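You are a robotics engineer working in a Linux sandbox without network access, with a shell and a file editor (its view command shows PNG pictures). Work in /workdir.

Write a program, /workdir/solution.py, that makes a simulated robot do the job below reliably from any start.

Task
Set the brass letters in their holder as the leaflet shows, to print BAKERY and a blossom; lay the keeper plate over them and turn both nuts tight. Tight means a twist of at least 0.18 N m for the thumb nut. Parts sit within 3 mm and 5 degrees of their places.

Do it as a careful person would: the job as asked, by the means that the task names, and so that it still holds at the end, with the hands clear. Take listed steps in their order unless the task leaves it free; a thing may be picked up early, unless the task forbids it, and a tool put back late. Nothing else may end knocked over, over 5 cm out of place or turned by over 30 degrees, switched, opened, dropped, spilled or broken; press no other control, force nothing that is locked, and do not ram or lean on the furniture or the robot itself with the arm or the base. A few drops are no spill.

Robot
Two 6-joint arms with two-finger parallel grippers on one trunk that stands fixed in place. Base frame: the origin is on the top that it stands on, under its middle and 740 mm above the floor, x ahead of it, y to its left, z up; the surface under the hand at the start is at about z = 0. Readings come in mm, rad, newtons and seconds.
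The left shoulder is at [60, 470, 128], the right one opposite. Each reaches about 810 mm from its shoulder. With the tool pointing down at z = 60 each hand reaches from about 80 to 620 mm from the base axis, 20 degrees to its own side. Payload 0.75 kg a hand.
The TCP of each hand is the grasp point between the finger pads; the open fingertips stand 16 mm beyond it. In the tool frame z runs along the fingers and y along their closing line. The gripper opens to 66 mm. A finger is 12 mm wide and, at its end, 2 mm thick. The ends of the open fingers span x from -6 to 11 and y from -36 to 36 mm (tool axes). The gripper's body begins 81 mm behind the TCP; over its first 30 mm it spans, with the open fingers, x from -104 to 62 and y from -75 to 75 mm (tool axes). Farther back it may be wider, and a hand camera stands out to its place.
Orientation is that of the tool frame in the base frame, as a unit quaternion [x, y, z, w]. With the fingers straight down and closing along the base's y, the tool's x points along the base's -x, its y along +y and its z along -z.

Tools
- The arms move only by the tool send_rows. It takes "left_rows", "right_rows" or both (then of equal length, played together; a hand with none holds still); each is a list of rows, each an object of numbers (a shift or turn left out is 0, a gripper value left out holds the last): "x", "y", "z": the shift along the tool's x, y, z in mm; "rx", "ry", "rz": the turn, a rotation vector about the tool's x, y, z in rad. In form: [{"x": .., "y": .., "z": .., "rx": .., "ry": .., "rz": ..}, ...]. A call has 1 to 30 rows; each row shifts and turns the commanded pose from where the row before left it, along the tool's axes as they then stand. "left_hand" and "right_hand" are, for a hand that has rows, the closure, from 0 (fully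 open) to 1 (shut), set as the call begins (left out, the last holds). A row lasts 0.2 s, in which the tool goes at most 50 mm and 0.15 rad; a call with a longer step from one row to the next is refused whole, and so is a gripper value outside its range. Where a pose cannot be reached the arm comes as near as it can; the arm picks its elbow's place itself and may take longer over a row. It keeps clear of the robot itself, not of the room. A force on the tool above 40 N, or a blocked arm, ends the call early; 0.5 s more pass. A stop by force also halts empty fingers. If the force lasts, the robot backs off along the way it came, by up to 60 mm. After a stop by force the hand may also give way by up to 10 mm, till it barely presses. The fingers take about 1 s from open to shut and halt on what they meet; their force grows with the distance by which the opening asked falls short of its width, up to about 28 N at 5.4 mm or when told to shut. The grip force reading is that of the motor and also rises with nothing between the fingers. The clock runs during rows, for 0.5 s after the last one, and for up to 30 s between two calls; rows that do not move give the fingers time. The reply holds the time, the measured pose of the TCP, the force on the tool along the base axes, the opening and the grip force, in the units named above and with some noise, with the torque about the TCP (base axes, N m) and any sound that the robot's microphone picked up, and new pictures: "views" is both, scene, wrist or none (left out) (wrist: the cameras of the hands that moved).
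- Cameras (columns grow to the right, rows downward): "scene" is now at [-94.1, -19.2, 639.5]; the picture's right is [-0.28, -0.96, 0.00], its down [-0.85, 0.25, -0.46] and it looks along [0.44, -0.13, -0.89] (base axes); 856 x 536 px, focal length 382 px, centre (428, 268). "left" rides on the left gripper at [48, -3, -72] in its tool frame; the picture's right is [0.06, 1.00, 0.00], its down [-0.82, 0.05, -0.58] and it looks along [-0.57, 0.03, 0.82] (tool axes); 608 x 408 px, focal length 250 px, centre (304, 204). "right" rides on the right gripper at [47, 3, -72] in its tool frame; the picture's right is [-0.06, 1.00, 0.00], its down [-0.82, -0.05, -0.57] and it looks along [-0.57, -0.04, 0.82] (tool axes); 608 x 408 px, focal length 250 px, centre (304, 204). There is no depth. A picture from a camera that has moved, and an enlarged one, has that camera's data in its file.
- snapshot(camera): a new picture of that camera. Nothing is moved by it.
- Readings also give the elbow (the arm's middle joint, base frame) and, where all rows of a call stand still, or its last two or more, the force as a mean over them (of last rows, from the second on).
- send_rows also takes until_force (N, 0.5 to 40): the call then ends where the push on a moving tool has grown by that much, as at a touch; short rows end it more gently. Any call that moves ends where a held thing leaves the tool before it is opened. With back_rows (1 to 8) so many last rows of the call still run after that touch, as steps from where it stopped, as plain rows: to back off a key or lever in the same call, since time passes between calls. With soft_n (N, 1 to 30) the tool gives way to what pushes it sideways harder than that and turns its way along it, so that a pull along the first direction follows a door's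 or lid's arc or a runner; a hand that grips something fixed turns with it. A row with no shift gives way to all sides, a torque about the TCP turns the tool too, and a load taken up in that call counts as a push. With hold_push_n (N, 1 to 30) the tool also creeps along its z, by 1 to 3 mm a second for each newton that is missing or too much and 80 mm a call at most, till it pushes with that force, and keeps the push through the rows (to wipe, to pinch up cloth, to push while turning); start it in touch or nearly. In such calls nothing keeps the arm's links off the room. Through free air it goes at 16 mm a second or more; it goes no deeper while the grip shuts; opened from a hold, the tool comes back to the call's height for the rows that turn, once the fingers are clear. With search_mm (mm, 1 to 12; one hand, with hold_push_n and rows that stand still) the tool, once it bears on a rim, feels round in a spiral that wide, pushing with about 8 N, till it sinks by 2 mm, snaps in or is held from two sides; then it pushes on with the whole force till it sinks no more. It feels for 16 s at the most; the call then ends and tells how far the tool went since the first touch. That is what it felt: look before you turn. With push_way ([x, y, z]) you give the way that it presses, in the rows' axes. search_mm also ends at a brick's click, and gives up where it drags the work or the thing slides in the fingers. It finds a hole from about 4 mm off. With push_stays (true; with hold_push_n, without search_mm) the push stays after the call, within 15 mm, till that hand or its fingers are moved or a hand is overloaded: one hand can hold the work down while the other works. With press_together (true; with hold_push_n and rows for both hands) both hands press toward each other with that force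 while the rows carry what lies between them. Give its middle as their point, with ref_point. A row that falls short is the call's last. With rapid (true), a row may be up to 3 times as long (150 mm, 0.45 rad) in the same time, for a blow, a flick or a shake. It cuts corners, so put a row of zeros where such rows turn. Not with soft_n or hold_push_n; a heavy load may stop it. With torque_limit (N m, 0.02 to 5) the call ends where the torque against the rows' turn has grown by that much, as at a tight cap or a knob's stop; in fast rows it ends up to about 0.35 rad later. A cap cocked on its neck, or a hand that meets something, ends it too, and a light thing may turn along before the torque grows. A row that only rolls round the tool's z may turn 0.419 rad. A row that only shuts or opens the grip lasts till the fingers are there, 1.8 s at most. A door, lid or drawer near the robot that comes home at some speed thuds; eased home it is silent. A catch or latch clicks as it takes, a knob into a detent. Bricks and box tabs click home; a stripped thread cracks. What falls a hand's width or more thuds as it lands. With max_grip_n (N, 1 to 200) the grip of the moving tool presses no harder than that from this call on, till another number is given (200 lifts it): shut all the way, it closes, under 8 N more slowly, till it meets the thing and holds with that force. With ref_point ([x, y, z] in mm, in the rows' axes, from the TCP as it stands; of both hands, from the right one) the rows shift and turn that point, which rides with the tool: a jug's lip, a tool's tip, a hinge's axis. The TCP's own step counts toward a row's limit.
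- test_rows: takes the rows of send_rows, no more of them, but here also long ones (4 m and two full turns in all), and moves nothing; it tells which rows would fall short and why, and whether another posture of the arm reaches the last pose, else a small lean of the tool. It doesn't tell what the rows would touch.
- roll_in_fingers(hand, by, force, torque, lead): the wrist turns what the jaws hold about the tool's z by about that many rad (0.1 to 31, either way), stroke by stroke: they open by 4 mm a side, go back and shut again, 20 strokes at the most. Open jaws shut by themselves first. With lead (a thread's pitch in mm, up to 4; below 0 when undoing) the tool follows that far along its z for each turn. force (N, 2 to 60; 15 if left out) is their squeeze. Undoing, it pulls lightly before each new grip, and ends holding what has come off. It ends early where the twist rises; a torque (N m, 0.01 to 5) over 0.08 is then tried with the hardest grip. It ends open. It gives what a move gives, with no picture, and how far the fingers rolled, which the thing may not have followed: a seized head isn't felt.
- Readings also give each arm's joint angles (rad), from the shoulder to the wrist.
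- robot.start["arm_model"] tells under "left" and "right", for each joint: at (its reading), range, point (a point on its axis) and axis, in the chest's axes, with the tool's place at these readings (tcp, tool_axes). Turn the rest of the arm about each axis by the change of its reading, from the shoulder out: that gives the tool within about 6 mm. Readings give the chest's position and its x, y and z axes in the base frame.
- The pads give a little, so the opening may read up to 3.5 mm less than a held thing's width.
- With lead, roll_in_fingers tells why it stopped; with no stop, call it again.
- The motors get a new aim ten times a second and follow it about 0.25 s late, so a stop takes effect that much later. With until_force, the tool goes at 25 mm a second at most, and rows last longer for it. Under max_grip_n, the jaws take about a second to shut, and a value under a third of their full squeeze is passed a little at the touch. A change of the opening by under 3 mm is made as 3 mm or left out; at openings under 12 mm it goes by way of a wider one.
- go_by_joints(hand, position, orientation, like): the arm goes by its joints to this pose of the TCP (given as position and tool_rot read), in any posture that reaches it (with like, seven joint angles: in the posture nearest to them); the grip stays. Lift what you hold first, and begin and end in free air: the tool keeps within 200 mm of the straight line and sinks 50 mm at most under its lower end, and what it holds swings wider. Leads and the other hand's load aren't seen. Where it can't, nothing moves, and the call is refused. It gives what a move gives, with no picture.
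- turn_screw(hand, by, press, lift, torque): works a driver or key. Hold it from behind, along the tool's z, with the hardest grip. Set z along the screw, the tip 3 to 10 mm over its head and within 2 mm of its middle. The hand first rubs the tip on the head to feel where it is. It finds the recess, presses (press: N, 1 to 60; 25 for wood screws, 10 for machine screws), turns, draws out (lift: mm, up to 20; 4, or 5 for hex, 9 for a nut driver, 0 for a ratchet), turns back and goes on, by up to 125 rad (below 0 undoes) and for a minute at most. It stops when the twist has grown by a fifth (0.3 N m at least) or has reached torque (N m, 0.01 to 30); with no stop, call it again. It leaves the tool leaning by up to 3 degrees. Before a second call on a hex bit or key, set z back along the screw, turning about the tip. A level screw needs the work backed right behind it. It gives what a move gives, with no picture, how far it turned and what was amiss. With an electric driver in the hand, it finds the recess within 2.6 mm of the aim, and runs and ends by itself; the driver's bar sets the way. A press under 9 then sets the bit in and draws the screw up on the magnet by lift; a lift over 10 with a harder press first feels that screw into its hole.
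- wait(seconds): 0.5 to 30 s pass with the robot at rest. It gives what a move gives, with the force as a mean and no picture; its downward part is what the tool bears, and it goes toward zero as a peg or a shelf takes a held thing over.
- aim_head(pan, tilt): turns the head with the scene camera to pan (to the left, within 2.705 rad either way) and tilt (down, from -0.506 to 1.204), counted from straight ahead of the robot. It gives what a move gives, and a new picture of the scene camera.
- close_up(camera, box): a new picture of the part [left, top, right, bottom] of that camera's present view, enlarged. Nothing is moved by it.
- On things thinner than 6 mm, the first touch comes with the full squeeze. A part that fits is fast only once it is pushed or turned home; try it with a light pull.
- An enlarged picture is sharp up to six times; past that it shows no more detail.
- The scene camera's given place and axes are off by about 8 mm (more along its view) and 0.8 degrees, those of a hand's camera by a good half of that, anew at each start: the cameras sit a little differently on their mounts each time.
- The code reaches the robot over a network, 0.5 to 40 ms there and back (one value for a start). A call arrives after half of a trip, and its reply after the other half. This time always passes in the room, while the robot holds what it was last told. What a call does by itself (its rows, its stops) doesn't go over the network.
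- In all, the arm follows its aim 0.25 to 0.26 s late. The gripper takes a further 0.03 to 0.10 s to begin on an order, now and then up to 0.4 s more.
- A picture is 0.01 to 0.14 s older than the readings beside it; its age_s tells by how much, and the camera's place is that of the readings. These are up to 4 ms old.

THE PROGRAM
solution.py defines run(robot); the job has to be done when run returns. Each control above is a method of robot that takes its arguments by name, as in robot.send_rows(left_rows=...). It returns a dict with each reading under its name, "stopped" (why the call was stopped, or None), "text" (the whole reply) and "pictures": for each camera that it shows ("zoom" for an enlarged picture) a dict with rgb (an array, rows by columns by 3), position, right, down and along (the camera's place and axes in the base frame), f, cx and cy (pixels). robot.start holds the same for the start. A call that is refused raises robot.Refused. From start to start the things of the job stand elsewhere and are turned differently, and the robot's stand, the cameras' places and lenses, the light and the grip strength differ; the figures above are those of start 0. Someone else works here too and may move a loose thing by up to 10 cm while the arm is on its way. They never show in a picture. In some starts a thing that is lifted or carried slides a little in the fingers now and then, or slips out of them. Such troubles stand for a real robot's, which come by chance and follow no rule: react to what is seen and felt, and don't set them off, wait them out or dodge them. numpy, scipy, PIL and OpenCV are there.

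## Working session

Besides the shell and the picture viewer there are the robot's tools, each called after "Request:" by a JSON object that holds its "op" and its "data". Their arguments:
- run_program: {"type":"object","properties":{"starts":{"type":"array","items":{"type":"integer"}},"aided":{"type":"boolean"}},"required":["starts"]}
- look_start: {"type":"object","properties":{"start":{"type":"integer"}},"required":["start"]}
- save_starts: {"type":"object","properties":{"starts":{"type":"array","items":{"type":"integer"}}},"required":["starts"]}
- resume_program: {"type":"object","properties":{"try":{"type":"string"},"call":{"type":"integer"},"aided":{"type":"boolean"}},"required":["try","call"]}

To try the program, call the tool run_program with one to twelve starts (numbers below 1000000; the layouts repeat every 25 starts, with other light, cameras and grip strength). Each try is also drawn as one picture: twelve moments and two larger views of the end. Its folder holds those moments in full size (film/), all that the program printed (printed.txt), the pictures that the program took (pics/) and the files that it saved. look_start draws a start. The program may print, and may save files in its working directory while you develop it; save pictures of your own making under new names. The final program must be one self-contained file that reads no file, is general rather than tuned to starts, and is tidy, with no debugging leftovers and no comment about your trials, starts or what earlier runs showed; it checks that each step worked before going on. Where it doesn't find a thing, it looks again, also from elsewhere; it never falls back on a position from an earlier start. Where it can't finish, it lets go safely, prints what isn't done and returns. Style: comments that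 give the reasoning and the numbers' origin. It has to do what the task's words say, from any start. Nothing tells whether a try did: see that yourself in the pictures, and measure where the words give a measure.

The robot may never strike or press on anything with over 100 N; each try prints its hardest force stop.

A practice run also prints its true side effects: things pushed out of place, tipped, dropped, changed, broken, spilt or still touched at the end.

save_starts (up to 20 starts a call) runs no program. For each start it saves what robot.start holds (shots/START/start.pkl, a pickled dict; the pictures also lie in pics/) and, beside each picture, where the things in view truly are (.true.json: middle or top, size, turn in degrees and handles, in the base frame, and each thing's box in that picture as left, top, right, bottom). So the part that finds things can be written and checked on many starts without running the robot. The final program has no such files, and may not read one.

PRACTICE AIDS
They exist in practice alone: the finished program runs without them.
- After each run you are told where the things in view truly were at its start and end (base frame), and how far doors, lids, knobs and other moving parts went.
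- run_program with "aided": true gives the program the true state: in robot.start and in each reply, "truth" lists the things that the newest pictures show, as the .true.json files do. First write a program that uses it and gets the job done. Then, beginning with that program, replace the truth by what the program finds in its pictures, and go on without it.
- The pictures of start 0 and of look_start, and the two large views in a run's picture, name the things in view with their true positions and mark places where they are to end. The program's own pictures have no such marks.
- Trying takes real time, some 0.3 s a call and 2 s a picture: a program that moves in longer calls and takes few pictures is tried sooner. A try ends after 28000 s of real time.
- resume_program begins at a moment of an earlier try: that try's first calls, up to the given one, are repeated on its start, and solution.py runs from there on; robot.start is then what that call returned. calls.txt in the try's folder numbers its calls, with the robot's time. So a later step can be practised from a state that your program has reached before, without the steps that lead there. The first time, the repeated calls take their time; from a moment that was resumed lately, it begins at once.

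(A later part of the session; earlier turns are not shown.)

View /workdir/pics/a.png

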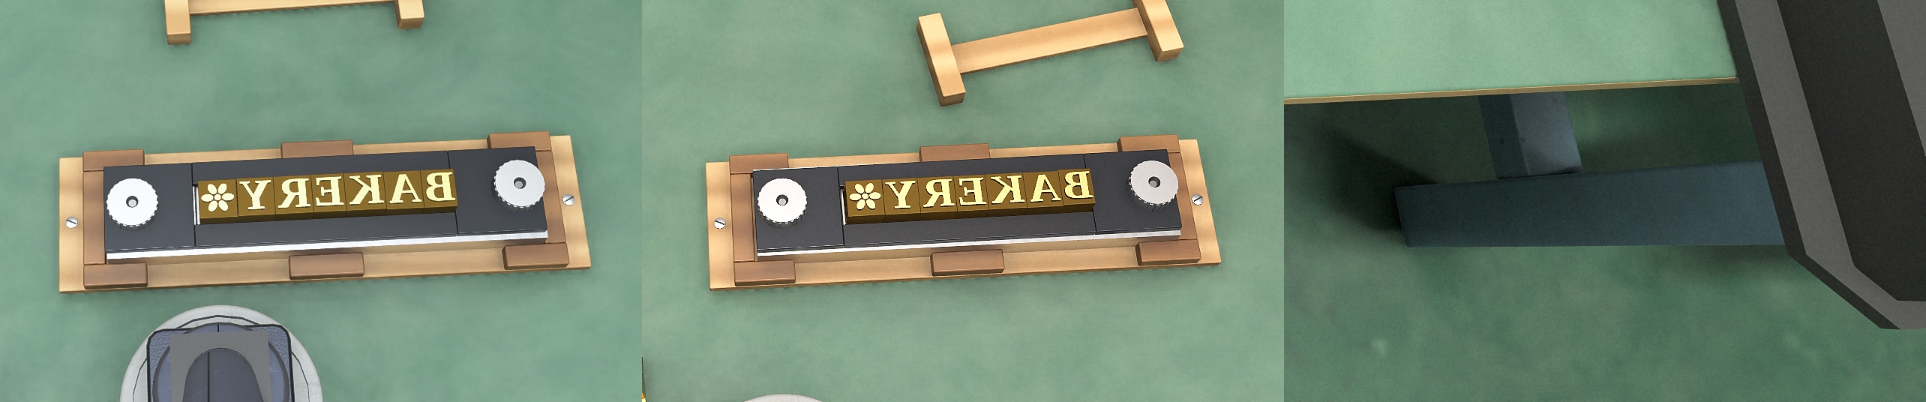

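View /workdir/runs/100_start221/film.png

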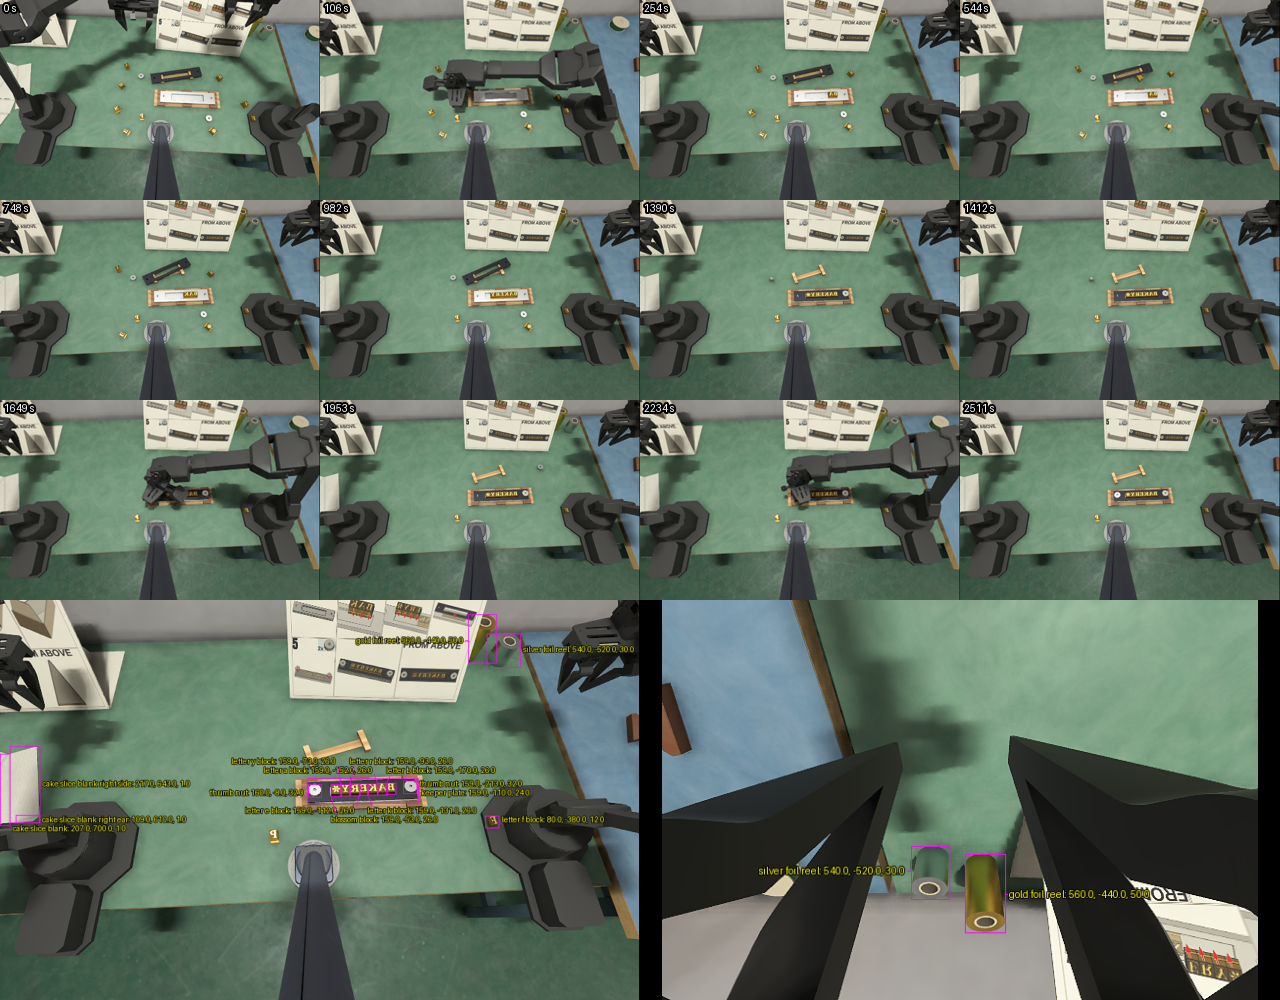

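Request:
{"op": "run_program", "data": {"starts": [222,223,224,225,226,227,228,229,230,231,232,233]}}

```text
start 222: the program ran to its end; ended at 1234 s after 696 calls; force stops 0; side effects: none; picture: runs/101_start222/film.png
truly, at the start (base frame, mm): letter b block middle [34.0, 143.0, 12.0], turned 31.0 degrees; letter a block middle [213.0, -463.0, 12.0], turned 71.0 degrees; letter k block middle [110.0, 184.0, 12.0], turned -101.0 degrees; letter e block middle [309.0, 40.0, 12.0], turned 3.0 degrees; letter r block middle [230.0, -230.0, 12.0], turned 114.0 degrees; letter y block middle [7.0, 86.0, 12.0], turned 124.0 degrees; blossom block middle [314.0, -211.0, 12.0], turned 68.0 degrees; keeper plate middle [248.0, -78.0, 17.0], turned -88.0 degrees; thumb nut middle [264.0, 171.0, 5.0], turned 28.0 degrees; thumb nut middle [265.0, -348.0, 5.0], turned -77.0 degrees; leaflet middle [499.0, -112.0, 133.0], turned -96.0 degrees; keeper rest middle [248.0, -78.0, 7.0], turned -88.0 degrees; type holder middle [160.0, -110.0, 20.0], turned -90.0 degrees; letter p block middle [70.0, 80.0, 12.0], turned -86.0 degrees; letter f block middle [80.0, -380.0, 12.0], turned -85.0 degrees; gold foil reel middle [560.0, -440.0, 50.0], turned 90.0 degrees
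truly, at the end (base frame, mm): letter b block middle [159.0, -170.0, 26.0], turned -90.0 degrees; letter a block middle [159.0, -152.0, 26.0], turned -89.0 degrees; letter k block middle [159.0, -131.0, 26.0], turned -89.0 degrees; letter e block middle [159.0, -112.0, 26.0], turned -89.0 degrees; letter r block middle [159.0, -93.0, 26.0], turned -89.0 degrees; letter y block middle [159.0, -73.0, 26.0], turned -89.0 degrees; blossom block middle [159.0, -53.0, 26.0], turned 91.0 degrees; keeper plate middle [159.0, -110.0, 24.0], turned -90.0 degrees; thumb nut middle [159.0, -8.0, 32.0], turned 92.0 degrees; thumb nut middle [159.0, -213.0, 32.0], turned -98.0 degrees; cake slice blank right side middle [217.0, 643.0, 1.0], turned to -0.0 degrees (shut 90.0, open 0.0); letter f block middle [80.0, -380.0, 12.0], turned -85.0 degrees; cake slice blank right ear middle [109.0, 610.0, 1.0], turned to -0.0 degrees (shut 107.0, open 0.0); cake slice blank middle [207.0, 700.0, 1.0], turned -90.0 degrees; silver foil reel middle [540.0, -520.0, 30.0], turned 90.0 degrees; gold foil reel middle [560.0, -440.0, 50.0], turned 90.0 degrees
truly, parts that move: cake slice blank right side turns from 90 (shut) to 0 (open) degrees: -0 at the start, -0 to -0 on the way, -0 at the end; cake slice blank right ear turns from 107 (shut) to 0 (open) degrees: -0 at the start, -0 to -0 on the way, -0 at the end
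Done.

start 223: the program ran to its end; ended at 1496 s after 880 calls; force stops 0; side effects: none; picture: runs/101_start223/film.png
truly, at the start (base frame, mm): letter b block middle [135.0, 202.0, 12.0], turned -130.0 degrees; letter a block middle [215.0, -425.0, 12.0], turned 4.0 degrees; letter k block middle [20.0, 272.0, 12.0], turned -117.0 degrees; letter e block middle [211.0, 304.0, 12.0], turned 141.0 degrees; letter r block middle [3.0, -109.0, 12.0], turned 171.0 degrees; letter y block middle [46.0, 180.0, 12.0], turned -167.0 degrees; blossom block middle [206.0, -280.0, 12.0], turned 131.0 degrees; keeper plate middle [225.0, 32.0, 17.0], turned -101.0 degrees; thumb nut middle [128.0, 140.0, 5.0], turned -20.0 degrees; thumb nut middle [257.0, -187.0, 5.0], turned 94.0 degrees; leaflet middle [439.0, -118.0, 133.0], turned -80.0 degrees; keeper rest middle [225.0, 32.0, 7.0], turned -101.0 degrees; type holder middle [110.0, -60.0, 20.0], turned -90.0 degrees; letter p block middle [20.0, 130.0, 12.0], turned -86.0 degrees; gold foil reel middle [510.0, -390.0, 50.0], turned 90.0 degrees
truly, at the end (base frame, mm): letter b block middle [109.0, -121.0, 26.0], turned -90.0 degrees; letter a block middle [109.0, -102.0, 26.0], turned -90.0 degrees; letter k block middle [109.0, -81.0, 26.0], turned -90.0 degrees; letter e block middle [109.0, -62.0, 26.0], turned -90.0 degrees; letter r block middle [109.0, -43.0, 26.0], turned -90.0 degrees; letter y block middle [109.0, -24.0, 26.0], turned -90.0 degrees; blossom block middle [109.0, -4.0, 26.0], turned 90.0 degrees; keeper plate middle [110.0, -62.0, 24.0], turned -90.0 degrees; thumb nut middle [109.0, 42.0, 32.0], turned 9.0 degrees; thumb nut middle [109.0, -163.0,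 32.0], turned 81.0 degrees; silver foil reel middle [490.0, -470.0, 30.0], turned 90.0 degrees; gold foil reel middle [510.0, -390.0, 50.0], turned 90.0 degrees; cake slice blank right side middle [168.0, 692.0, 1.0], turned to -0.0 degrees (shut 90.0, open 0.0); letter f block middle [30.0, -330.0, 12.0], turned -85.0 degrees; cake slice blank right ear middle [59.0, 660.0, 1.0], turned to -0.0 degrees (shut 107.0, open 0.0); brown slice lid middle [257.0, -759.0, 16.0], turned -170.0 degrees
truly, parts that move: cake slice blank right side turns from 90 (shut) to 0 (open) degrees: -0 at the start, -0 to -0 on the way, -0 at the end; cake slice blank right ear turns from 107 (shut) to 0 (open) degrees: -0 at the start, -0 to -0 on the way, -0 at the end
Trying again: the right arm stopped in row 4 (right hand): the held thing left the tool.
Done.

start 224: the program ran to its end; ended at 1782 s after 1022 calls; force stops 0; side effects: none; picture: runs/101_start224/film.png
truly, at the start (base frame, mm): letter b block middle [318.0, 43.0, 12.0], turned 79.0 degrees; letter a block middle [184.0, -332.0, 12.0], turned 35.0 degrees; letter k block middle [36.0, 259.0, 12.0], turned -133.0 degrees; letter e block middle [187.0, 96.0, 12.0], turned -23.0 degrees; letter r block middle [112.0, -339.0, 12.0], turned 38.0 degrees; letter y block middle [302.0, -91.0, 12.0], turned -35.0 degrees; blossom block middle [200.0, -402.0, 12.0], turned 37.0 degrees; keeper plate middle [203.0, -162.0, 17.0], turned -85.0 degrees; thumb nut middle [201.0, 281.0, 5.0], turned -24.0 degrees; thumb nut middle [-41.0, -163.0, 5.0], turned -3.0 degrees; gold foil reel middle [510.0, -390.0, 50.0], turned 90.0 degrees; silver foil reel middle [490.0, -470.0, 30.0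], turned 90.0 degrees; leaflet middle [477.0, -51.0, 133.0], turned -90.0 degrees; type holder middle [110.0, -60.0, 20.0], turned -90.0 degrees; keeper rest middle [203.0, -162.0, 7.0], turned -85.0 degrees; letter p block middle [20.0, 130.0, 12.0], turned -86.0 degrees
truly, at the end (base frame, mm): letter b block middle [109.0, -121.0, 26.0], turned -90.0 degrees; letter a block middle [109.0, -102.0, 26.0], turned -90.0 degrees; letter k block middle [109.0, -81.0, 26.0], turned -90.0 degrees; letter e block middle [109.0, -62.0, 26.0], turned -90.0 degrees; letter r block middle [109.0, -43.0, 26.0], turned -90.0 degrees; letter y block middle [110.0, -23.0, 26.0], turned -90.0 degrees; blossom block middle [110.0, -4.0, 26.0], turned 90.0 degrees; keeper plate middle [109.0, -61.0, 24.0], turned -90.0 degrees; thumb nut middle [109.0, 42.0, 32.0], turned 59.0 degrees; thumb nut middle [109.0, -163.0, 32.0], turned -28.0 degrees; silver foil reel middle [490.0, -470.0, 30.0], turned 90.0 degrees; gold foil reel middle [510.0, -390.0, 50.0], turned 90.0 degrees; cake slice blank right side middle [168.0, 692.0, 1.0], turned to -0.0 degrees (shut 90.0, open 0.0); letter f block middle [30.0, -330.0, 12.0], turned -85.0 degrees; brown slice lid middle [257.0, -759.0, 16.0], turned -170.0 degrees; leaflet middle [459.0, 750.0, 133.0], turned -90.0 degrees
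truly, parts that move: cake slice blank right side turns from 90 (shut) to 0 (open) degrees: -0 at the start, -0 to -0 on the way, -0 at the end; cake slice blank right ear turns from 107 (shut) to 0 (open) degrees: -0 at the start, -0 to -0 on the way, -0 at the end
Trying again: the left arm stopped in row 4 (left hand): the held thing left the tool.
Trying again: the right arm stopped in row 5 (right hand): the held thing left the tool.
Trying again: the left arm stopped in row 4 (left hand): the held thing left the tool.
Done.

start 225: the program ran to its end; ended at 1214 s after 709 calls; force stops 0; side effects: none; picture: runs/101_start225/film.png
truly, at the start (base frame, mm): letter b block middle [324.0, 171.0, 12.0], turned 20.0 degrees; letter a block middle [-9.0, -131.0, 12.0], turned 118.0 degrees; letter k block middle [179.0, 214.0, 12.0], turned -90.0 degrees; letter e block middle [277.0, 20.0, 12.0], turned -103.0 degrees; letter r block middle [223.0, -477.0, 12.0], turned 126.0 degrees; letter y block middle [154.0, 119.0, 12.0], turned -98.0 degrees; blossom block middle [201.0, -341.0, 12.0], turned -2.0 degrees; keeper plate middle [255.0, -193.0, 17.0], turned -91.0 degrees; thumb nut middle [101.0, 333.0, 5.0], turned 2.0 degrees; thumb nut middle [288.0, -357.0, 5.0], turned 45.0 degrees; leaflet middle [478.0, -164.0, 133.0], turned -102.0 degrees; keeper rest middle [255.0, -193.0, 7.0], turned -91.0 degrees; type holder middle [160.0, -110.0, 20.0], turned -90.0 degrees; letter p block middle [70.0, 80.0, 12.0], turned -86.0 degrees; letter f block middle [80.0, -380.0, 12.0], turned -85.0 degrees; gold foil reel middle [560.0, -440.0, 50.0], turned 90.0 degrees
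truly, at the end (base frame, mm): letter b block middle [159.0, -171.0, 26.0], turned -90.0 degrees; letter a block middle [159.0, -152.0, 26.0], turned -90.0 degrees; letter k block middle [159.0, -131.0, 26.0], turned -90.0 degrees; letter e block middle [159.0, -112.0, 26.0], turned -90.0 degrees; letter r block middle [159.0, -93.0, 26.0], turned -90.0 degrees; letter y block middle [159.0, -73.0, 26.0], turned -90.0 degrees; blossom block middle [159.0, -54.0, 26.0], turned -90.0 degrees; keeper plate middle [159.0, -112.0, 24.0], turned -90.0 degrees; thumb nut middle [159.0, -8.0, 32.0], turned -150.0 degrees; thumb nut middle [159.0, -213.0, 32.0], turned -16.0 degrees; cake slice blank right side middle [217.0, 643.0, 1.0], turned to -0.0 degrees (shut 90.0, open 0.0); letter f block middle [80.0, -380.0, 12.0], turned -85.0 degrees; cake slice blank right ear middle [109.0, 610.0, 1.0], turned to -0.0 degrees (shut 107.0, open 0.0); cake slice blank middle [207.0, 700.0, 1.0], turned -90.0 degrees; silver foil reel middle [540.0, -520.0, 30.0], turned 90.0 degrees; gold foil reel middle [560.0, -440.0, 50.0], turned 90.0 degrees
truly, parts that move: cake slice blank right side turns from 90 (shut) to 0 (open) degrees: -0 at the start, -0 to -0 on the way, -0 at the end; cake slice blank right ear turns from 107 (shut) to 0 (open) degrees: -0 at the start, -0 to -0 on the way, -0 at the end
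Trying again: the B is not where it was.
Done.

start 226: the program ran to its end; ended at 1300 s after 775 calls; force stops 0; side effects: none; picture: runs/101_start226/film.png
truly, at the start (base frame, mm): letter b block middle [1.0, 225.0, 12.0], turned 58.0 degrees; letter a block middle [2.0, -267.0, 12.0], turned -73.0 degrees; letter k block middle [346.0, -64.0, 12.0], turned 157.0 degrees; letter e block middle [350.0, 97.0, 12.0], turned 94.0 degrees; letter r block middle [164.0, -327.0, 12.0], turned -45.0 degrees; letter y block middle [123.0, 190.0, 12.0], turned 86.0 degrees; blossom block middle [275.0, -308.0, 12.0], turned 35.0 degrees; keeper plate middle [274.0, -88.0, 17.0], turned -81.0 degrees; thumb nut middle [151.0, 353.0, 5.0], turned -163.0 degrees; thumb nut middle [71.0, -137.0, 5.0], turned -128.0 degrees; leaflet middle [508.0, -93.0, 133.0], turned -93.0 degrees; keeper rest middle [274.0, -88.0, 7.0], turned -81.0 degrees; type holder middle [160.0, -110.0, 20.0], turned -90.0 degrees; letter p block middle [70.0, 80.0, 12.0], turned -86.0 degrees; gold foil reel middle [560.0, -440.0, 50.0], turned 90.0 degrees; letter f block middle [80.0, -380.0, 12.0], turned -85.0 degrees
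truly, at the end (base frame, mm): letter b block middle [159.0, -171.0, 26.0], turned -90.0 degrees; letter a block middle [159.0, -152.0, 26.0], turned -90.0 degrees; letter k block middle [159.0, -131.0, 26.0], turned -90.0 degrees; letter e block middle [159.0, -112.0, 26.0], turned -90.0 degrees; letter r block middle [159.0, -93.0, 26.0], turned -90.0 degrees; letter y block middle [159.0, -73.0, 26.0], turned -90.0 degrees; blossom block middle [160.0, -53.0, 26.0], turned 89.0 degrees; keeper plate middle [160.0, -111.0, 24.0], turned -90.0 degrees; thumb nut middle [160.0, -8.0, 32.0], turned 39.0 degrees; thumb nut middle [159.0, -213.0, 32.0], turned -153.0 degrees; cake slice blank right side middle [217.0, 643.0, 1.0], turned to -0.0 degrees (shut 90.0, open 0.0); letter f block middle [80.0, -380.0, 12.0], turned -85.0 degrees; cake slice blank right ear middle [109.0, 610.0, 1.0], turned to -0.0 degrees (shut 107.0, open 0.0); silver foil reel middle [540.0, -520.0, 30.0], turned 90.0 degrees; gold foil reel middle [560.0, -440.0, 50.0], turned 90.0 degrees; leaflet middle [508.0, 700.0, 133.0], turned -90.0 degrees
truly, parts that move: cake slice blank right side turns from 90 (shut) to 0 (open) degrees: -0 at the start, -0 to -0 on the way, -0 at the end; cake slice blank right ear turns from 107 (shut) to 0 (open) degrees: -0 at the start, -0 to -0 on the way, -0 at the end
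Trying again: the left arm can't reach there.
Done.

start 227: the program ran to its end; ended at 1247 s after 717 calls; force stops 0; side effects: none; picture: runs/101_start227/film.png
truly, at the start (base frame, mm): letter b block middle [241.0, 126.0, 12.0], turned -2.0 degrees; letter a block middle [179.0, -396.0, 12.0], turned -142.0 degrees; letter k block middle [120.0, 334.0, 12.0], turned 33.0 degrees; letter e block middle [249.0, 241.0, 12.0], turned -108.0 degrees; letter r block middle [66.0, -225.0, 12.0], turned 12.0 degrees; letter y block middle [214.0, -103.0, 12.0], turned 172.0 degrees; blossom block middle [3.0, -160.0, 12.0], turned -106.0 degrees; keeper plate middle [274.0, -112.0, 17.0], turned -92.0 degrees; thumb nut middle [22.0, 83.0, 5.0], turned -46.0 degrees; thumb nut middle [112.0, -299.0, 5.0], turned -143.0 degrees; leaflet middle [441.0, -177.0, 133.0], turned -83.0 degrees; keeper rest middle [274.0, -112.0, 7.0], turned -92.0 degrees; type holder middle [160.0, -110.0, 20.0], turned -90.0 degrees; letter p block middle [70.0, 80.0, 12.0], turned -86.0 degrees; letter f block middle [80.0, -380.0, 12.0], turned -85.0 degrees; gold foil reel middle [560.0, -440.0, 50.0], turned 90.0 degrees
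truly, at the end (base frame, mm): letter b block middle [159.0, -171.0, 26.0], turned -90.0 degrees; letter a block middle [159.0, -152.0, 26.0], turned -90.0 degrees; letter k block middle [159.0, -131.0, 26.0], turned -90.0 degrees; letter e block middle [159.0, -112.0, 26.0], turned -90.0 degrees; letter r block middle [159.0, -93.0, 26.0], turned -90.0 degrees; letter y block middle [159.0, -73.0, 26.0], turned -90.0 degrees; blossom block middle [159.0, -53.0, 26.0], turned -90.0 degrees; keeper plate middle [159.0, -112.0, 24.0], turned -90.0 degrees; thumb nut middle [159.0, -8.0, 32.0], turned 89.0 degrees; thumb nut middle [159.0, -213.0, 32.0], turned -167.0 degrees; cake slice blank right side middle [217.0, 643.0, 1.0], turned to -0.0 degrees (shut 90.0, open 0.0); letter f block middle [80.0, -380.0, 12.0], turned -85.0 degrees; cake slice blank right ear middle [109.0, 610.0, 1.0], turned to -0.0 degrees (shut 107.0, open 0.0); cake slice blank middle [207.0, 700.0, 1.0], turned -90.0 degrees; silver foil reel middle [540.0, -520.0, 30.0], turned 90.0 degrees; gold foil reel middle [560.0, -440.0, 50.0], turned 90.0 degrees
truly, parts that move: cake slice blank right side turns from 90 (shut) to 0 (open) degrees: -0 at the start, -0 to -0 on the way, -0 at the end; cake slice blank right ear turns from 107 (shut) to 0 (open) degrees: -0 at the start, -0 to -0 on the way, -0 at the end
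Done.

start 228: the program ran to its end; ended at 1272 s after 732 calls; force stops 0; side effects: none; picture: runs/101_start228/film.png
truly, at the start (base frame, mm): letter b block middle [119.0, 116.0, 12.0], turned 108.0 degrees; letter a block middle [3.0, -226.0, 12.0], turned 71.0 degrees; letter k block middle [22.0, 157.0, 12.0], turned 43.0 degrees; letter e block middle [-11.0, 82.0, 12.0], turned -155.0 degrees; letter r block middle [327.0, -312.0, 12.0], turned -68.0 degrees; letter y block middle [172.0, 279.0, 12.0], turned -60.0 degrees; blossom block middle [29.0, -117.0, 12.0], turned -109.0 degrees; keeper plate middle [278.0, -21.0, 17.0], turned -74.0 degrees; thumb nut middle [241.0, 178.0, 5.0], turned -80.0 degrees; thumb nut middle [245.0, -207.0, 5.0], turned -68.0 degrees; leaflet middle [490.0, -179.0, 133.0], turned -84.0 degrees; keeper rest middle [278.0, -21.0, 7.0], turned -74.0 degrees; type holder middle [160.0, -110.0, 20.0], turned -90.0 degrees; letter p block middle [70.0, 80.0, 12.0], turned -86.0 degrees; letter f block middle [80.0, -380.0, 12.0], turned -85.0 degrees; gold foil reel middle [560.0, -440.0, 50.0], turned 90.0 degrees
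truly, at the end (base frame, mm): letter b block middle [159.0, -171.0, 26.0], turned -90.0 degrees; letter a block middle [159.0, -152.0, 26.0], turned -90.0 degrees; letter k block middle [159.0, -131.0, 26.0], turned -90.0 degrees; letter e block middle [159.0, -112.0, 26.0], turned -90.0 degrees; letter r block middle [159.0, -93.0, 26.0], turned -90.0 degrees; letter y block middle [159.0, -74.0, 26.0], turned -90.0 degrees; blossom block middle [159.0, -54.0, 26.0], turned 90.0 degrees; keeper plate middle [160.0, -111.0, 24.0], turned -90.0 degrees; thumb nut middle [159.0, -8.0, 32.0], turned -6.0 degrees; thumb nut middle [159.0, -213.0, 32.0], turned -92.0 degrees; cake slice blank right side middle [217.0, 643.0, 1.0], turned to -0.0 degrees (shut 90.0, open 0.0); letter f block middle [80.0, -380.0, 12.0], turned -85.0 degrees; cake slice blank right ear middle [109.0, 610.0, 1.0], turned to -0.0 degrees (shut 107.0, open 0.0); cake slice blank middle [207.0, 700.0, 1.0], turned -90.0 degrees; silver foil reel middle [540.0, -520.0, 30.0], turned 90.0 degrees; gold foil reel middle [560.0, -440.0, 50.0], turned 90.0 degrees
truly, parts that move: cake slice blank right side turns from 90 (shut) to 0 (open) degrees: -0 at the start, -0 to -0 on the way, -0 at the end; cake slice blank right ear turns from 107 (shut) to 0 (open) degrees: -0 at the start, -0 to -0 on the way, -0 at the end
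Trying again: the K is not where it was.
Done.

start 229: the program ran to its end; ended at 1276 s after 762 calls; force stops 0; side effects: none; picture: runs/101_start229/film.png
truly, at the start (base frame, mm): letter b block middle [64.0, 183.0, 12.0], turned 141.0 degrees; letter a block middle [285.0, -376.0, 12.0], turned -165.0 degrees; letter k block middle [6.0, 84.0, 12.0], turned 52.0 degrees; letter e block middle [-66.0, 266.0, 12.0], turned 14.0 degrees; letter r block middle [208.0, -307.0, 12.0], turned 176.0 degrees; letter y block middle [232.0, 182.0, 12.0], turned 156.0 degrees; blossom block middle [46.0, -255.0, 12.0], turned -167.0 degrees; keeper plate middle [225.0, -60.0, 17.0], turned -90.0 degrees; thumb nut middle [187.0, 93.0, 5.0], turned -57.0 degrees; thumb nut middle [285.0, -46.0, 5.0], turned -77.0 degrees; gold foil reel middle [510.0, -390.0, 50.0], turned 90.0 degrees; silver foil reel middle [490.0, -470.0, 30.0], turned 90.0 degrees; leaflet middle [458.0, 750.0, 133.0], turned -90.0 degrees; cake slice blank right side middle [167.0, 693.0, 1.0], turned to -0.0 degrees (shut 90.0, open 0.0); letter f block middle [30.0, -330.0, 12.0], turned -85.0 degrees; leaflet middle [440.0, -61.0, 133.0], turned -96.0 degrees
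truly, at the end (base frame, mm): letter b block middle [110.0, -120.0, 26.0], turned -90.0 degrees; letter a block middle [109.0, -101.0, 26.0], turned -90.0 degrees; letter k block middle [109.0, -81.0, 26.0], turned -90.0 degrees; letter e block middle [109.0, -62.0, 26.0], turned -90.0 degrees; letter r block middle [109.0, -43.0, 26.0], turned -90.0 degrees; letter y block middle [109.0, -23.0, 26.0], turned -90.0 degrees; blossom block middle [109.0, -3.0, 26.0], turned -90.0 degrees; keeper plate middle [109.0, -62.0, 24.0], turned -90.0 degrees; thumb nut middle [109.0, 42.0, 32.0], turned 75.0 degrees; thumb nut middle [109.0, -163.0, 32.0], turned -97.0 degrees; silver foil reel middle [490.0, -470.0, 30.0], turned 90.0 degrees; gold foil reel middle [510.0, -390.0, 50.0], turned 90.0 degrees; letter f block middle [30.0, -330.0, 12.0], turned -85.0 degrees; brown slice lid middle [257.0, -759.0, 16.0], turned -170.0 degrees; leaflet middle [458.0, 750.0, 133.0], turned -90.0 degrees; green ribbon reel middle [510.0, -745.0, 14.0], turned 90.0 degrees
truly, parts that move: cake slice blank right side turns from 90 (shut) to 0 (open) degrees: -0 at the start, -0 to -0 on the way, -0 at the end; cake slice blank right ear turns from 107 (shut) to 0 (open) degrees: -0 at the start, -0 to -0 on the way, -0 at the end
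Done.

start 230: the program ran to its end; ended at 1500 s after 891 calls; force stops 0; side effects: none; picture: runs/101_start230/film.png
truly, at the start (base frame, mm): letter b block middle [75.0, 175.0, 12.0], turned -163.0 degrees; letter a block middle [0.0, -235.0, 12.0], turned 19.0 degrees; letter k block middle [107.0, 62.0, 12.0], turned 84.0 degrees; letter e block middle [-27.0, 105.0, 12.0], turned -88.0 degrees; letter r block middle [193.0, -278.0, 12.0], turned 33.0 degrees; letter y block middle [172.0, 98.0, 12.0], turned 98.0 degrees; blossom block middle [188.0, -493.0, 12.0], turned -161.0 degrees; keeper plate middle [214.0, -118.0, 17.0], turned -86.0 degrees; thumb nut middle [96.0, 124.0, 5.0], turned 81.0 degrees; thumb nut middle [147.0, -338.0, 5.0], turned -3.0 degrees; leaflet middle [414.0, -66.0, 133.0], turned -80.0 degrees; keeper rest middle [214.0, -118.0, 7.0], turned -86.0 degrees; type holder middle [110.0, -110.0, 20.0], turned -90.0 degrees; gold foil reel middle [510.0, -440.0, 50.0], turned 90.0 degrees; letter p block middle [20.0, 80.0, 12.0], turned -86.0 degrees; silver foil reel middle [490.0, -520.0, 30.0], turned 90.0 degrees
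truly, at the end (base frame, mm): letter b block middle [109.0, -171.0, 26.0], turned -90.0 degrees; letter a block middle [109.0, -152.0, 26.0], turned -90.0 degrees; letter k block middle [109.0, -131.0, 26.0], turned -90.0 degrees; letter e block middle [109.0, -112.0, 26.0], turned -90.0 degrees; letter r block middle [109.0, -93.0, 26.0], turned -90.0 degrees; letter y block middle [109.0, -73.0, 26.0], turned -90.0 degrees; blossom block middle [109.0, -53.0, 26.0], turned 90.0 degrees; keeper plate middle [108.0, -112.0, 24.0], turned -90.0 degrees; thumb nut middle [109.0, -8.0, 32.0], turned 132.0 degrees; thumb nut middle [109.0, -213.0, 32.0], turned -21.0 degrees; cake slice blank right side middle [167.0, 643.0, 1.0], turned to -0.0 degrees (shut 90.0, open 0.0); silver foil reel middle [490.0, -520.0, 30.0], turned 90.0 degrees; gold foil reel middle [510.0, -440.0, 50.0], turned 90.0 degrees; leaflet middle [458.0, 700.0, 133.0], turned -90.0 degrees; letter f block middle [30.0, -380.0, 12.0], turned -85.0 degrees; cake slice blank right ear middle [59.0, 610.0, 1.0], turned to -0.0 degrees (shut 107.0, open 0.0)
truly, parts that move: cake slice blank right side turns from 90 (shut) to 0 (open) degrees: -0 at the start, -0 to -0 on the way, -0 at the end; cake slice blank right ear turns from 107 (shut) to 0 (open) degrees: -0 at the start, -0 to -0 on the way, -0 at the end
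Done.

start 231: the program ran to its end; ended at 1354 s after 776 calls; force stops 0; side effects: none; picture: runs/101_start231/film.png
truly, at the start (base frame, mm): letter b block middle [21.0, 147.0, 12.0], turned 145.0 degrees; letter a block middle [59.0, -72.0, 12.0], turned -52.0 degrees; letter k block middle [213.0, 218.0, 12.0], turned 68.0 degrees; letter e block middle [124.0, 173.0, 12.0], turned 76.0 degrees; letter r block middle [26.0, -319.0, 12.0], turned 119.0 degrees; letter y block middle [212.0, 141.0, 12.0], turned -152.0 degrees; blossom block middle [37.0, -198.0, 12.0], turned 68.0 degrees; keeper plate middle [312.0, -34.0, 17.0], turned -87.0 degrees; thumb nut middle [47.0, 247.0, 5.0], turned 72.0 degrees; thumb nut middle [275.0, -208.0, 5.0], turned -80.0 degrees; keeper rest middle [312.0, -34.0, 7.0], turned -87.0 degrees; leaflet middle [500.0, -20.0, 133.0], turned -84.0 degrees; type holder middle [160.0, -60.0, 20.0], turned -90.0 degrees; letter p block middle [70.0, 130.0, 12.0], turned -86.0 degrees; letter f block middle [80.0, -330.0, 12.0], turned -85.0 degrees; gold foil reel middle [560.0, -390.0, 50.0], turned 90.0 degrees
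truly, at the end (base frame, mm): letter b block middle [159.0, -121.0, 26.0], turned -90.0 degrees; letter a block middle [159.0, -102.0, 26.0], turned -90.0 degrees; letter k block middle [159.0, -81.0, 26.0], turned -90.0 degrees; letter e block middle [159.0, -62.0, 26.0], turned -90.0 degrees; letter r block middle [159.0, -43.0, 26.0], turned -90.0 degrees; letter y block middle [159.0, -23.0, 26.0], turned -90.0 degrees; blossom block middle [159.0, -4.0, 26.0], turned 90.0 degrees; keeper plate middle [160.0, -61.0, 24.0], turned -90.0 degrees; thumb nut middle [159.0, 42.0, 32.0], turned 115.0 degrees; thumb nut middle [159.0, -163.0, 32.0], turned -102.0 degrees; letter f block middle [80.0, -330.0, 12.0], turned -85.0 degrees; cake slice blank right side middle [217.0, 693.0, 1.0], turned to -0.0 degrees (shut 90.0, open 0.0); silver foil reel middle [540.0, -470.0, 30.0], turned 90.0 degrees; cake slice blank right ear middle [109.0, 660.0, 1.0], turned to -0.0 degrees (shut 107.0, open 0.0); gold foil reel middle [560.0, -390.0, 50.0], turned 90.0 degrees; brown slice lid middle [307.0, -759.0, 16.0], turned -170.0 degrees
truly, parts that move: cake slice blank right side turns from 90 (shut) to 0 (open) degrees: -0 at the start, -0 to -0 on the way, -0 at the end; cake slice blank right ear turns from 107 (shut) to 0 (open) degrees: -0 at the start, -0 to -0 on the way, -0 at the end
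Done.

start 232: the program ran to its end; ended at 1441 s after 839 calls; force stops 0; side effects: none; picture: runs/101_start232/film.png
truly, at the start (base frame, mm): letter b block middle [284.0, 133.0, 12.0], turned 86.0 degrees; letter a block middle [358.0, -19.0, 12.0], turned 96.0 degrees; letter k block middle [177.0, 197.0, 12.0], turned 127.0 degrees; letter e block middle [11.0, 351.0, 12.0], turned -39.0 degrees; letter r block middle [163.0, -370.0, 12.0], turned 108.0 degrees; letter y block middle [83.0, 275.0, 12.0], turned 125.0 degrees; blossom block middle [298.0, -262.0, 12.0], turned -82.0 degrees; keeper plate middle [275.0, -94.0, 17.0], turned -85.0 degrees; thumb nut middle [58.0, 202.0, 5.0], turned -28.0 degrees; thumb nut middle [73.0, -54.0, 5.0], turned 20.0 degrees; leaflet middle [497.0, -58.0, 133.0], turned -93.0 degrees; keeper rest middle [275.0, -94.0, 7.0], turned -85.0 degrees; type holder middle [160.0, -60.0, 20.0], turned -90.0 degrees; gold foil reel middle [560.0, -390.0, 50.0], turned 90.0 degrees; letter p block middle [70.0, 130.0, 12.0], turned -86.0 degrees; letter f block middle [80.0, -330.0, 12.0], turned -85.0 degrees
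truly, at the end (base frame, mm): letter b block middle [159.0, -121.0, 26.0], turned -90.0 degrees; letter a block middle [159.0, -102.0, 26.0], turned -90.0 degrees; letter k block middle [159.0, -81.0, 26.0], turned -90.0 degrees; letter e block middle [159.0, -62.0, 26.0], turned -90.0 degrees; letter r block middle [159.0, -43.0, 26.0], turned -90.0 degrees; letter y block middle [159.0, -23.0, 26.0], turned -90.0 degrees; blossom block middle [159.0, -4.0, 26.0], turned -90.0 degrees; keeper plate middle [159.0, -62.0, 24.0], turned -90.0 degrees; thumb nut middle [159.0, 42.0, 32.0], turned 89.0 degrees; thumb nut middle [159.0, -163.0, 32.0], turned 176.0 degrees; letter f block middle [80.0, -330.0, 12.0], turned -85.0 degrees; cake slice blank right side middle [217.0, 693.0, 1.0], turned to -0.0 degrees (shut 90.0, open 0.0); cake slice blank right ear middle [109.0, 660.0, 1.0], turned to -0.0 degrees (shut 107.0, open 0.0); silver foil reel middle [540.0, -470.0, 30.0], turned 90.0 degrees; gold foil reel middle [560.0, -390.0, 50.0], turned 90.0 degrees; brown slice lid middle [307.0, -759.0, 16.0], turned -170.0 degrees
truly, parts that move: cake slice blank right side turns from 90 (shut) to 0 (open) degrees: -0 at the start, -0 to -0 on the way, -0 at the end; cake slice blank right ear turns from 107 (shut) to 0 (open) degrees: -0 at the start, -0 to -0 on the way, -0 at the end
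Done.

start 233: the program ran to its end; ended at 1261 s after 743 calls; force stops 0; side effects: none; picture: runs/101_start233/film.png
truly, at the start (base frame, mm): letter b block middle [6.0, 199.0, 12.0], turned -26.0 degrees; letter a block middle [-27.0, -233.0, 12.0], turned 0.0 degrees; letter k block middle [251.0, 42.0, 12.0], turned 180.0 degrees; letter e block middle [227.0, 244.0, 12.0], turned -10.0 degrees; letter r block middle [170.0, -297.0, 12.0], turned 51.0 degrees; letter y block middle [242.0, 169.0, 12.0], turned 131.0 degrees; blossom block middle [78.0, -256.0, 12.0], turned 145.0 degrees; keeper plate middle [227.0, -110.0, 17.0], turned -75.0 degrees; thumb nut middle [136.0, 148.0, 5.0], turned 50.0 degrees; thumb nut middle [234.0, -320.0, 5.0], turned 157.0 degrees; leaflet middle [437.0, -57.0, 133.0], turned -83.0 degrees; gold foil reel middle [510.0, -390.0, 50.0], turned 90.0 degrees; silver foil reel middle [490.0, -470.0, 30.0], turned 90.0 degrees; keeper rest middle [227.0, -110.0, 7.0], turned -75.0 degrees; type holder middle [110.0, -60.0, 20.0], turned -90.0 degrees; letter p block middle [20.0, 130.0, 12.0], turned -86.0 degrees
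truly, at the end (base frame, mm): letter b block middle [109.0, -120.0, 26.0], turned -90.0 degrees; letter a block middle [109.0, -102.0, 26.0], turned -90.0 degrees; letter k block middle [109.0, -81.0, 26.0], turned -90.0 degrees; letter e block middle [109.0, -62.0, 26.0], turned -90.0 degrees; letter r block middle [109.0, -43.0, 26.0], turned -90.0 degrees; letter y block middle [109.0, -23.0, 26.0], turned -90.0 degrees; blossom block middle [109.0, -3.0, 26.0], turned 90.0 degrees; keeper plate middle [109.0, -60.0, 24.0], turned -90.0 degrees; thumb nut middle [109.0, 42.0, 32.0], turned 137.0 degrees; thumb nut middle [109.0, -163.0, 32.0], turned 144.0 degrees; silver foil reel middle [490.0, -470.0, 30.0], turned 90.0 degrees; gold foil reel middle [510.0, -390.0, 50.0], turned 90.0 degrees; cake slice blank right side middle [167.0, 693.0, 1.0], turned to -0.0 degrees (shut 90.0, open 0.0); letter f block middle [30.0, -330.0, 12.0], turned -85.0 degrees; cake slice blank right ear middle [59.0, 660.0, 1.0], turned to -0.0 degrees (shut 107.0, open 0.0); brown slice lid middle [257.0, -759.0, 16.0], turned -170.0 degrees
truly, parts that move: cake slice blank right side turns from 90 (shut) to 0 (open) degrees: -0 at the start, -0 to -0 on the way, -0 at the end; cake slice blank right ear turns from 107 (shut) to 0 (open) degrees: -0 at the start, -0 to -0 on the way, -0 at the end
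Trying again: the B is not where it was.
Done.
```

```bash
cd /workdir
cmp solution.py /tmp/clean_100.py
```

```text
(no output)
```

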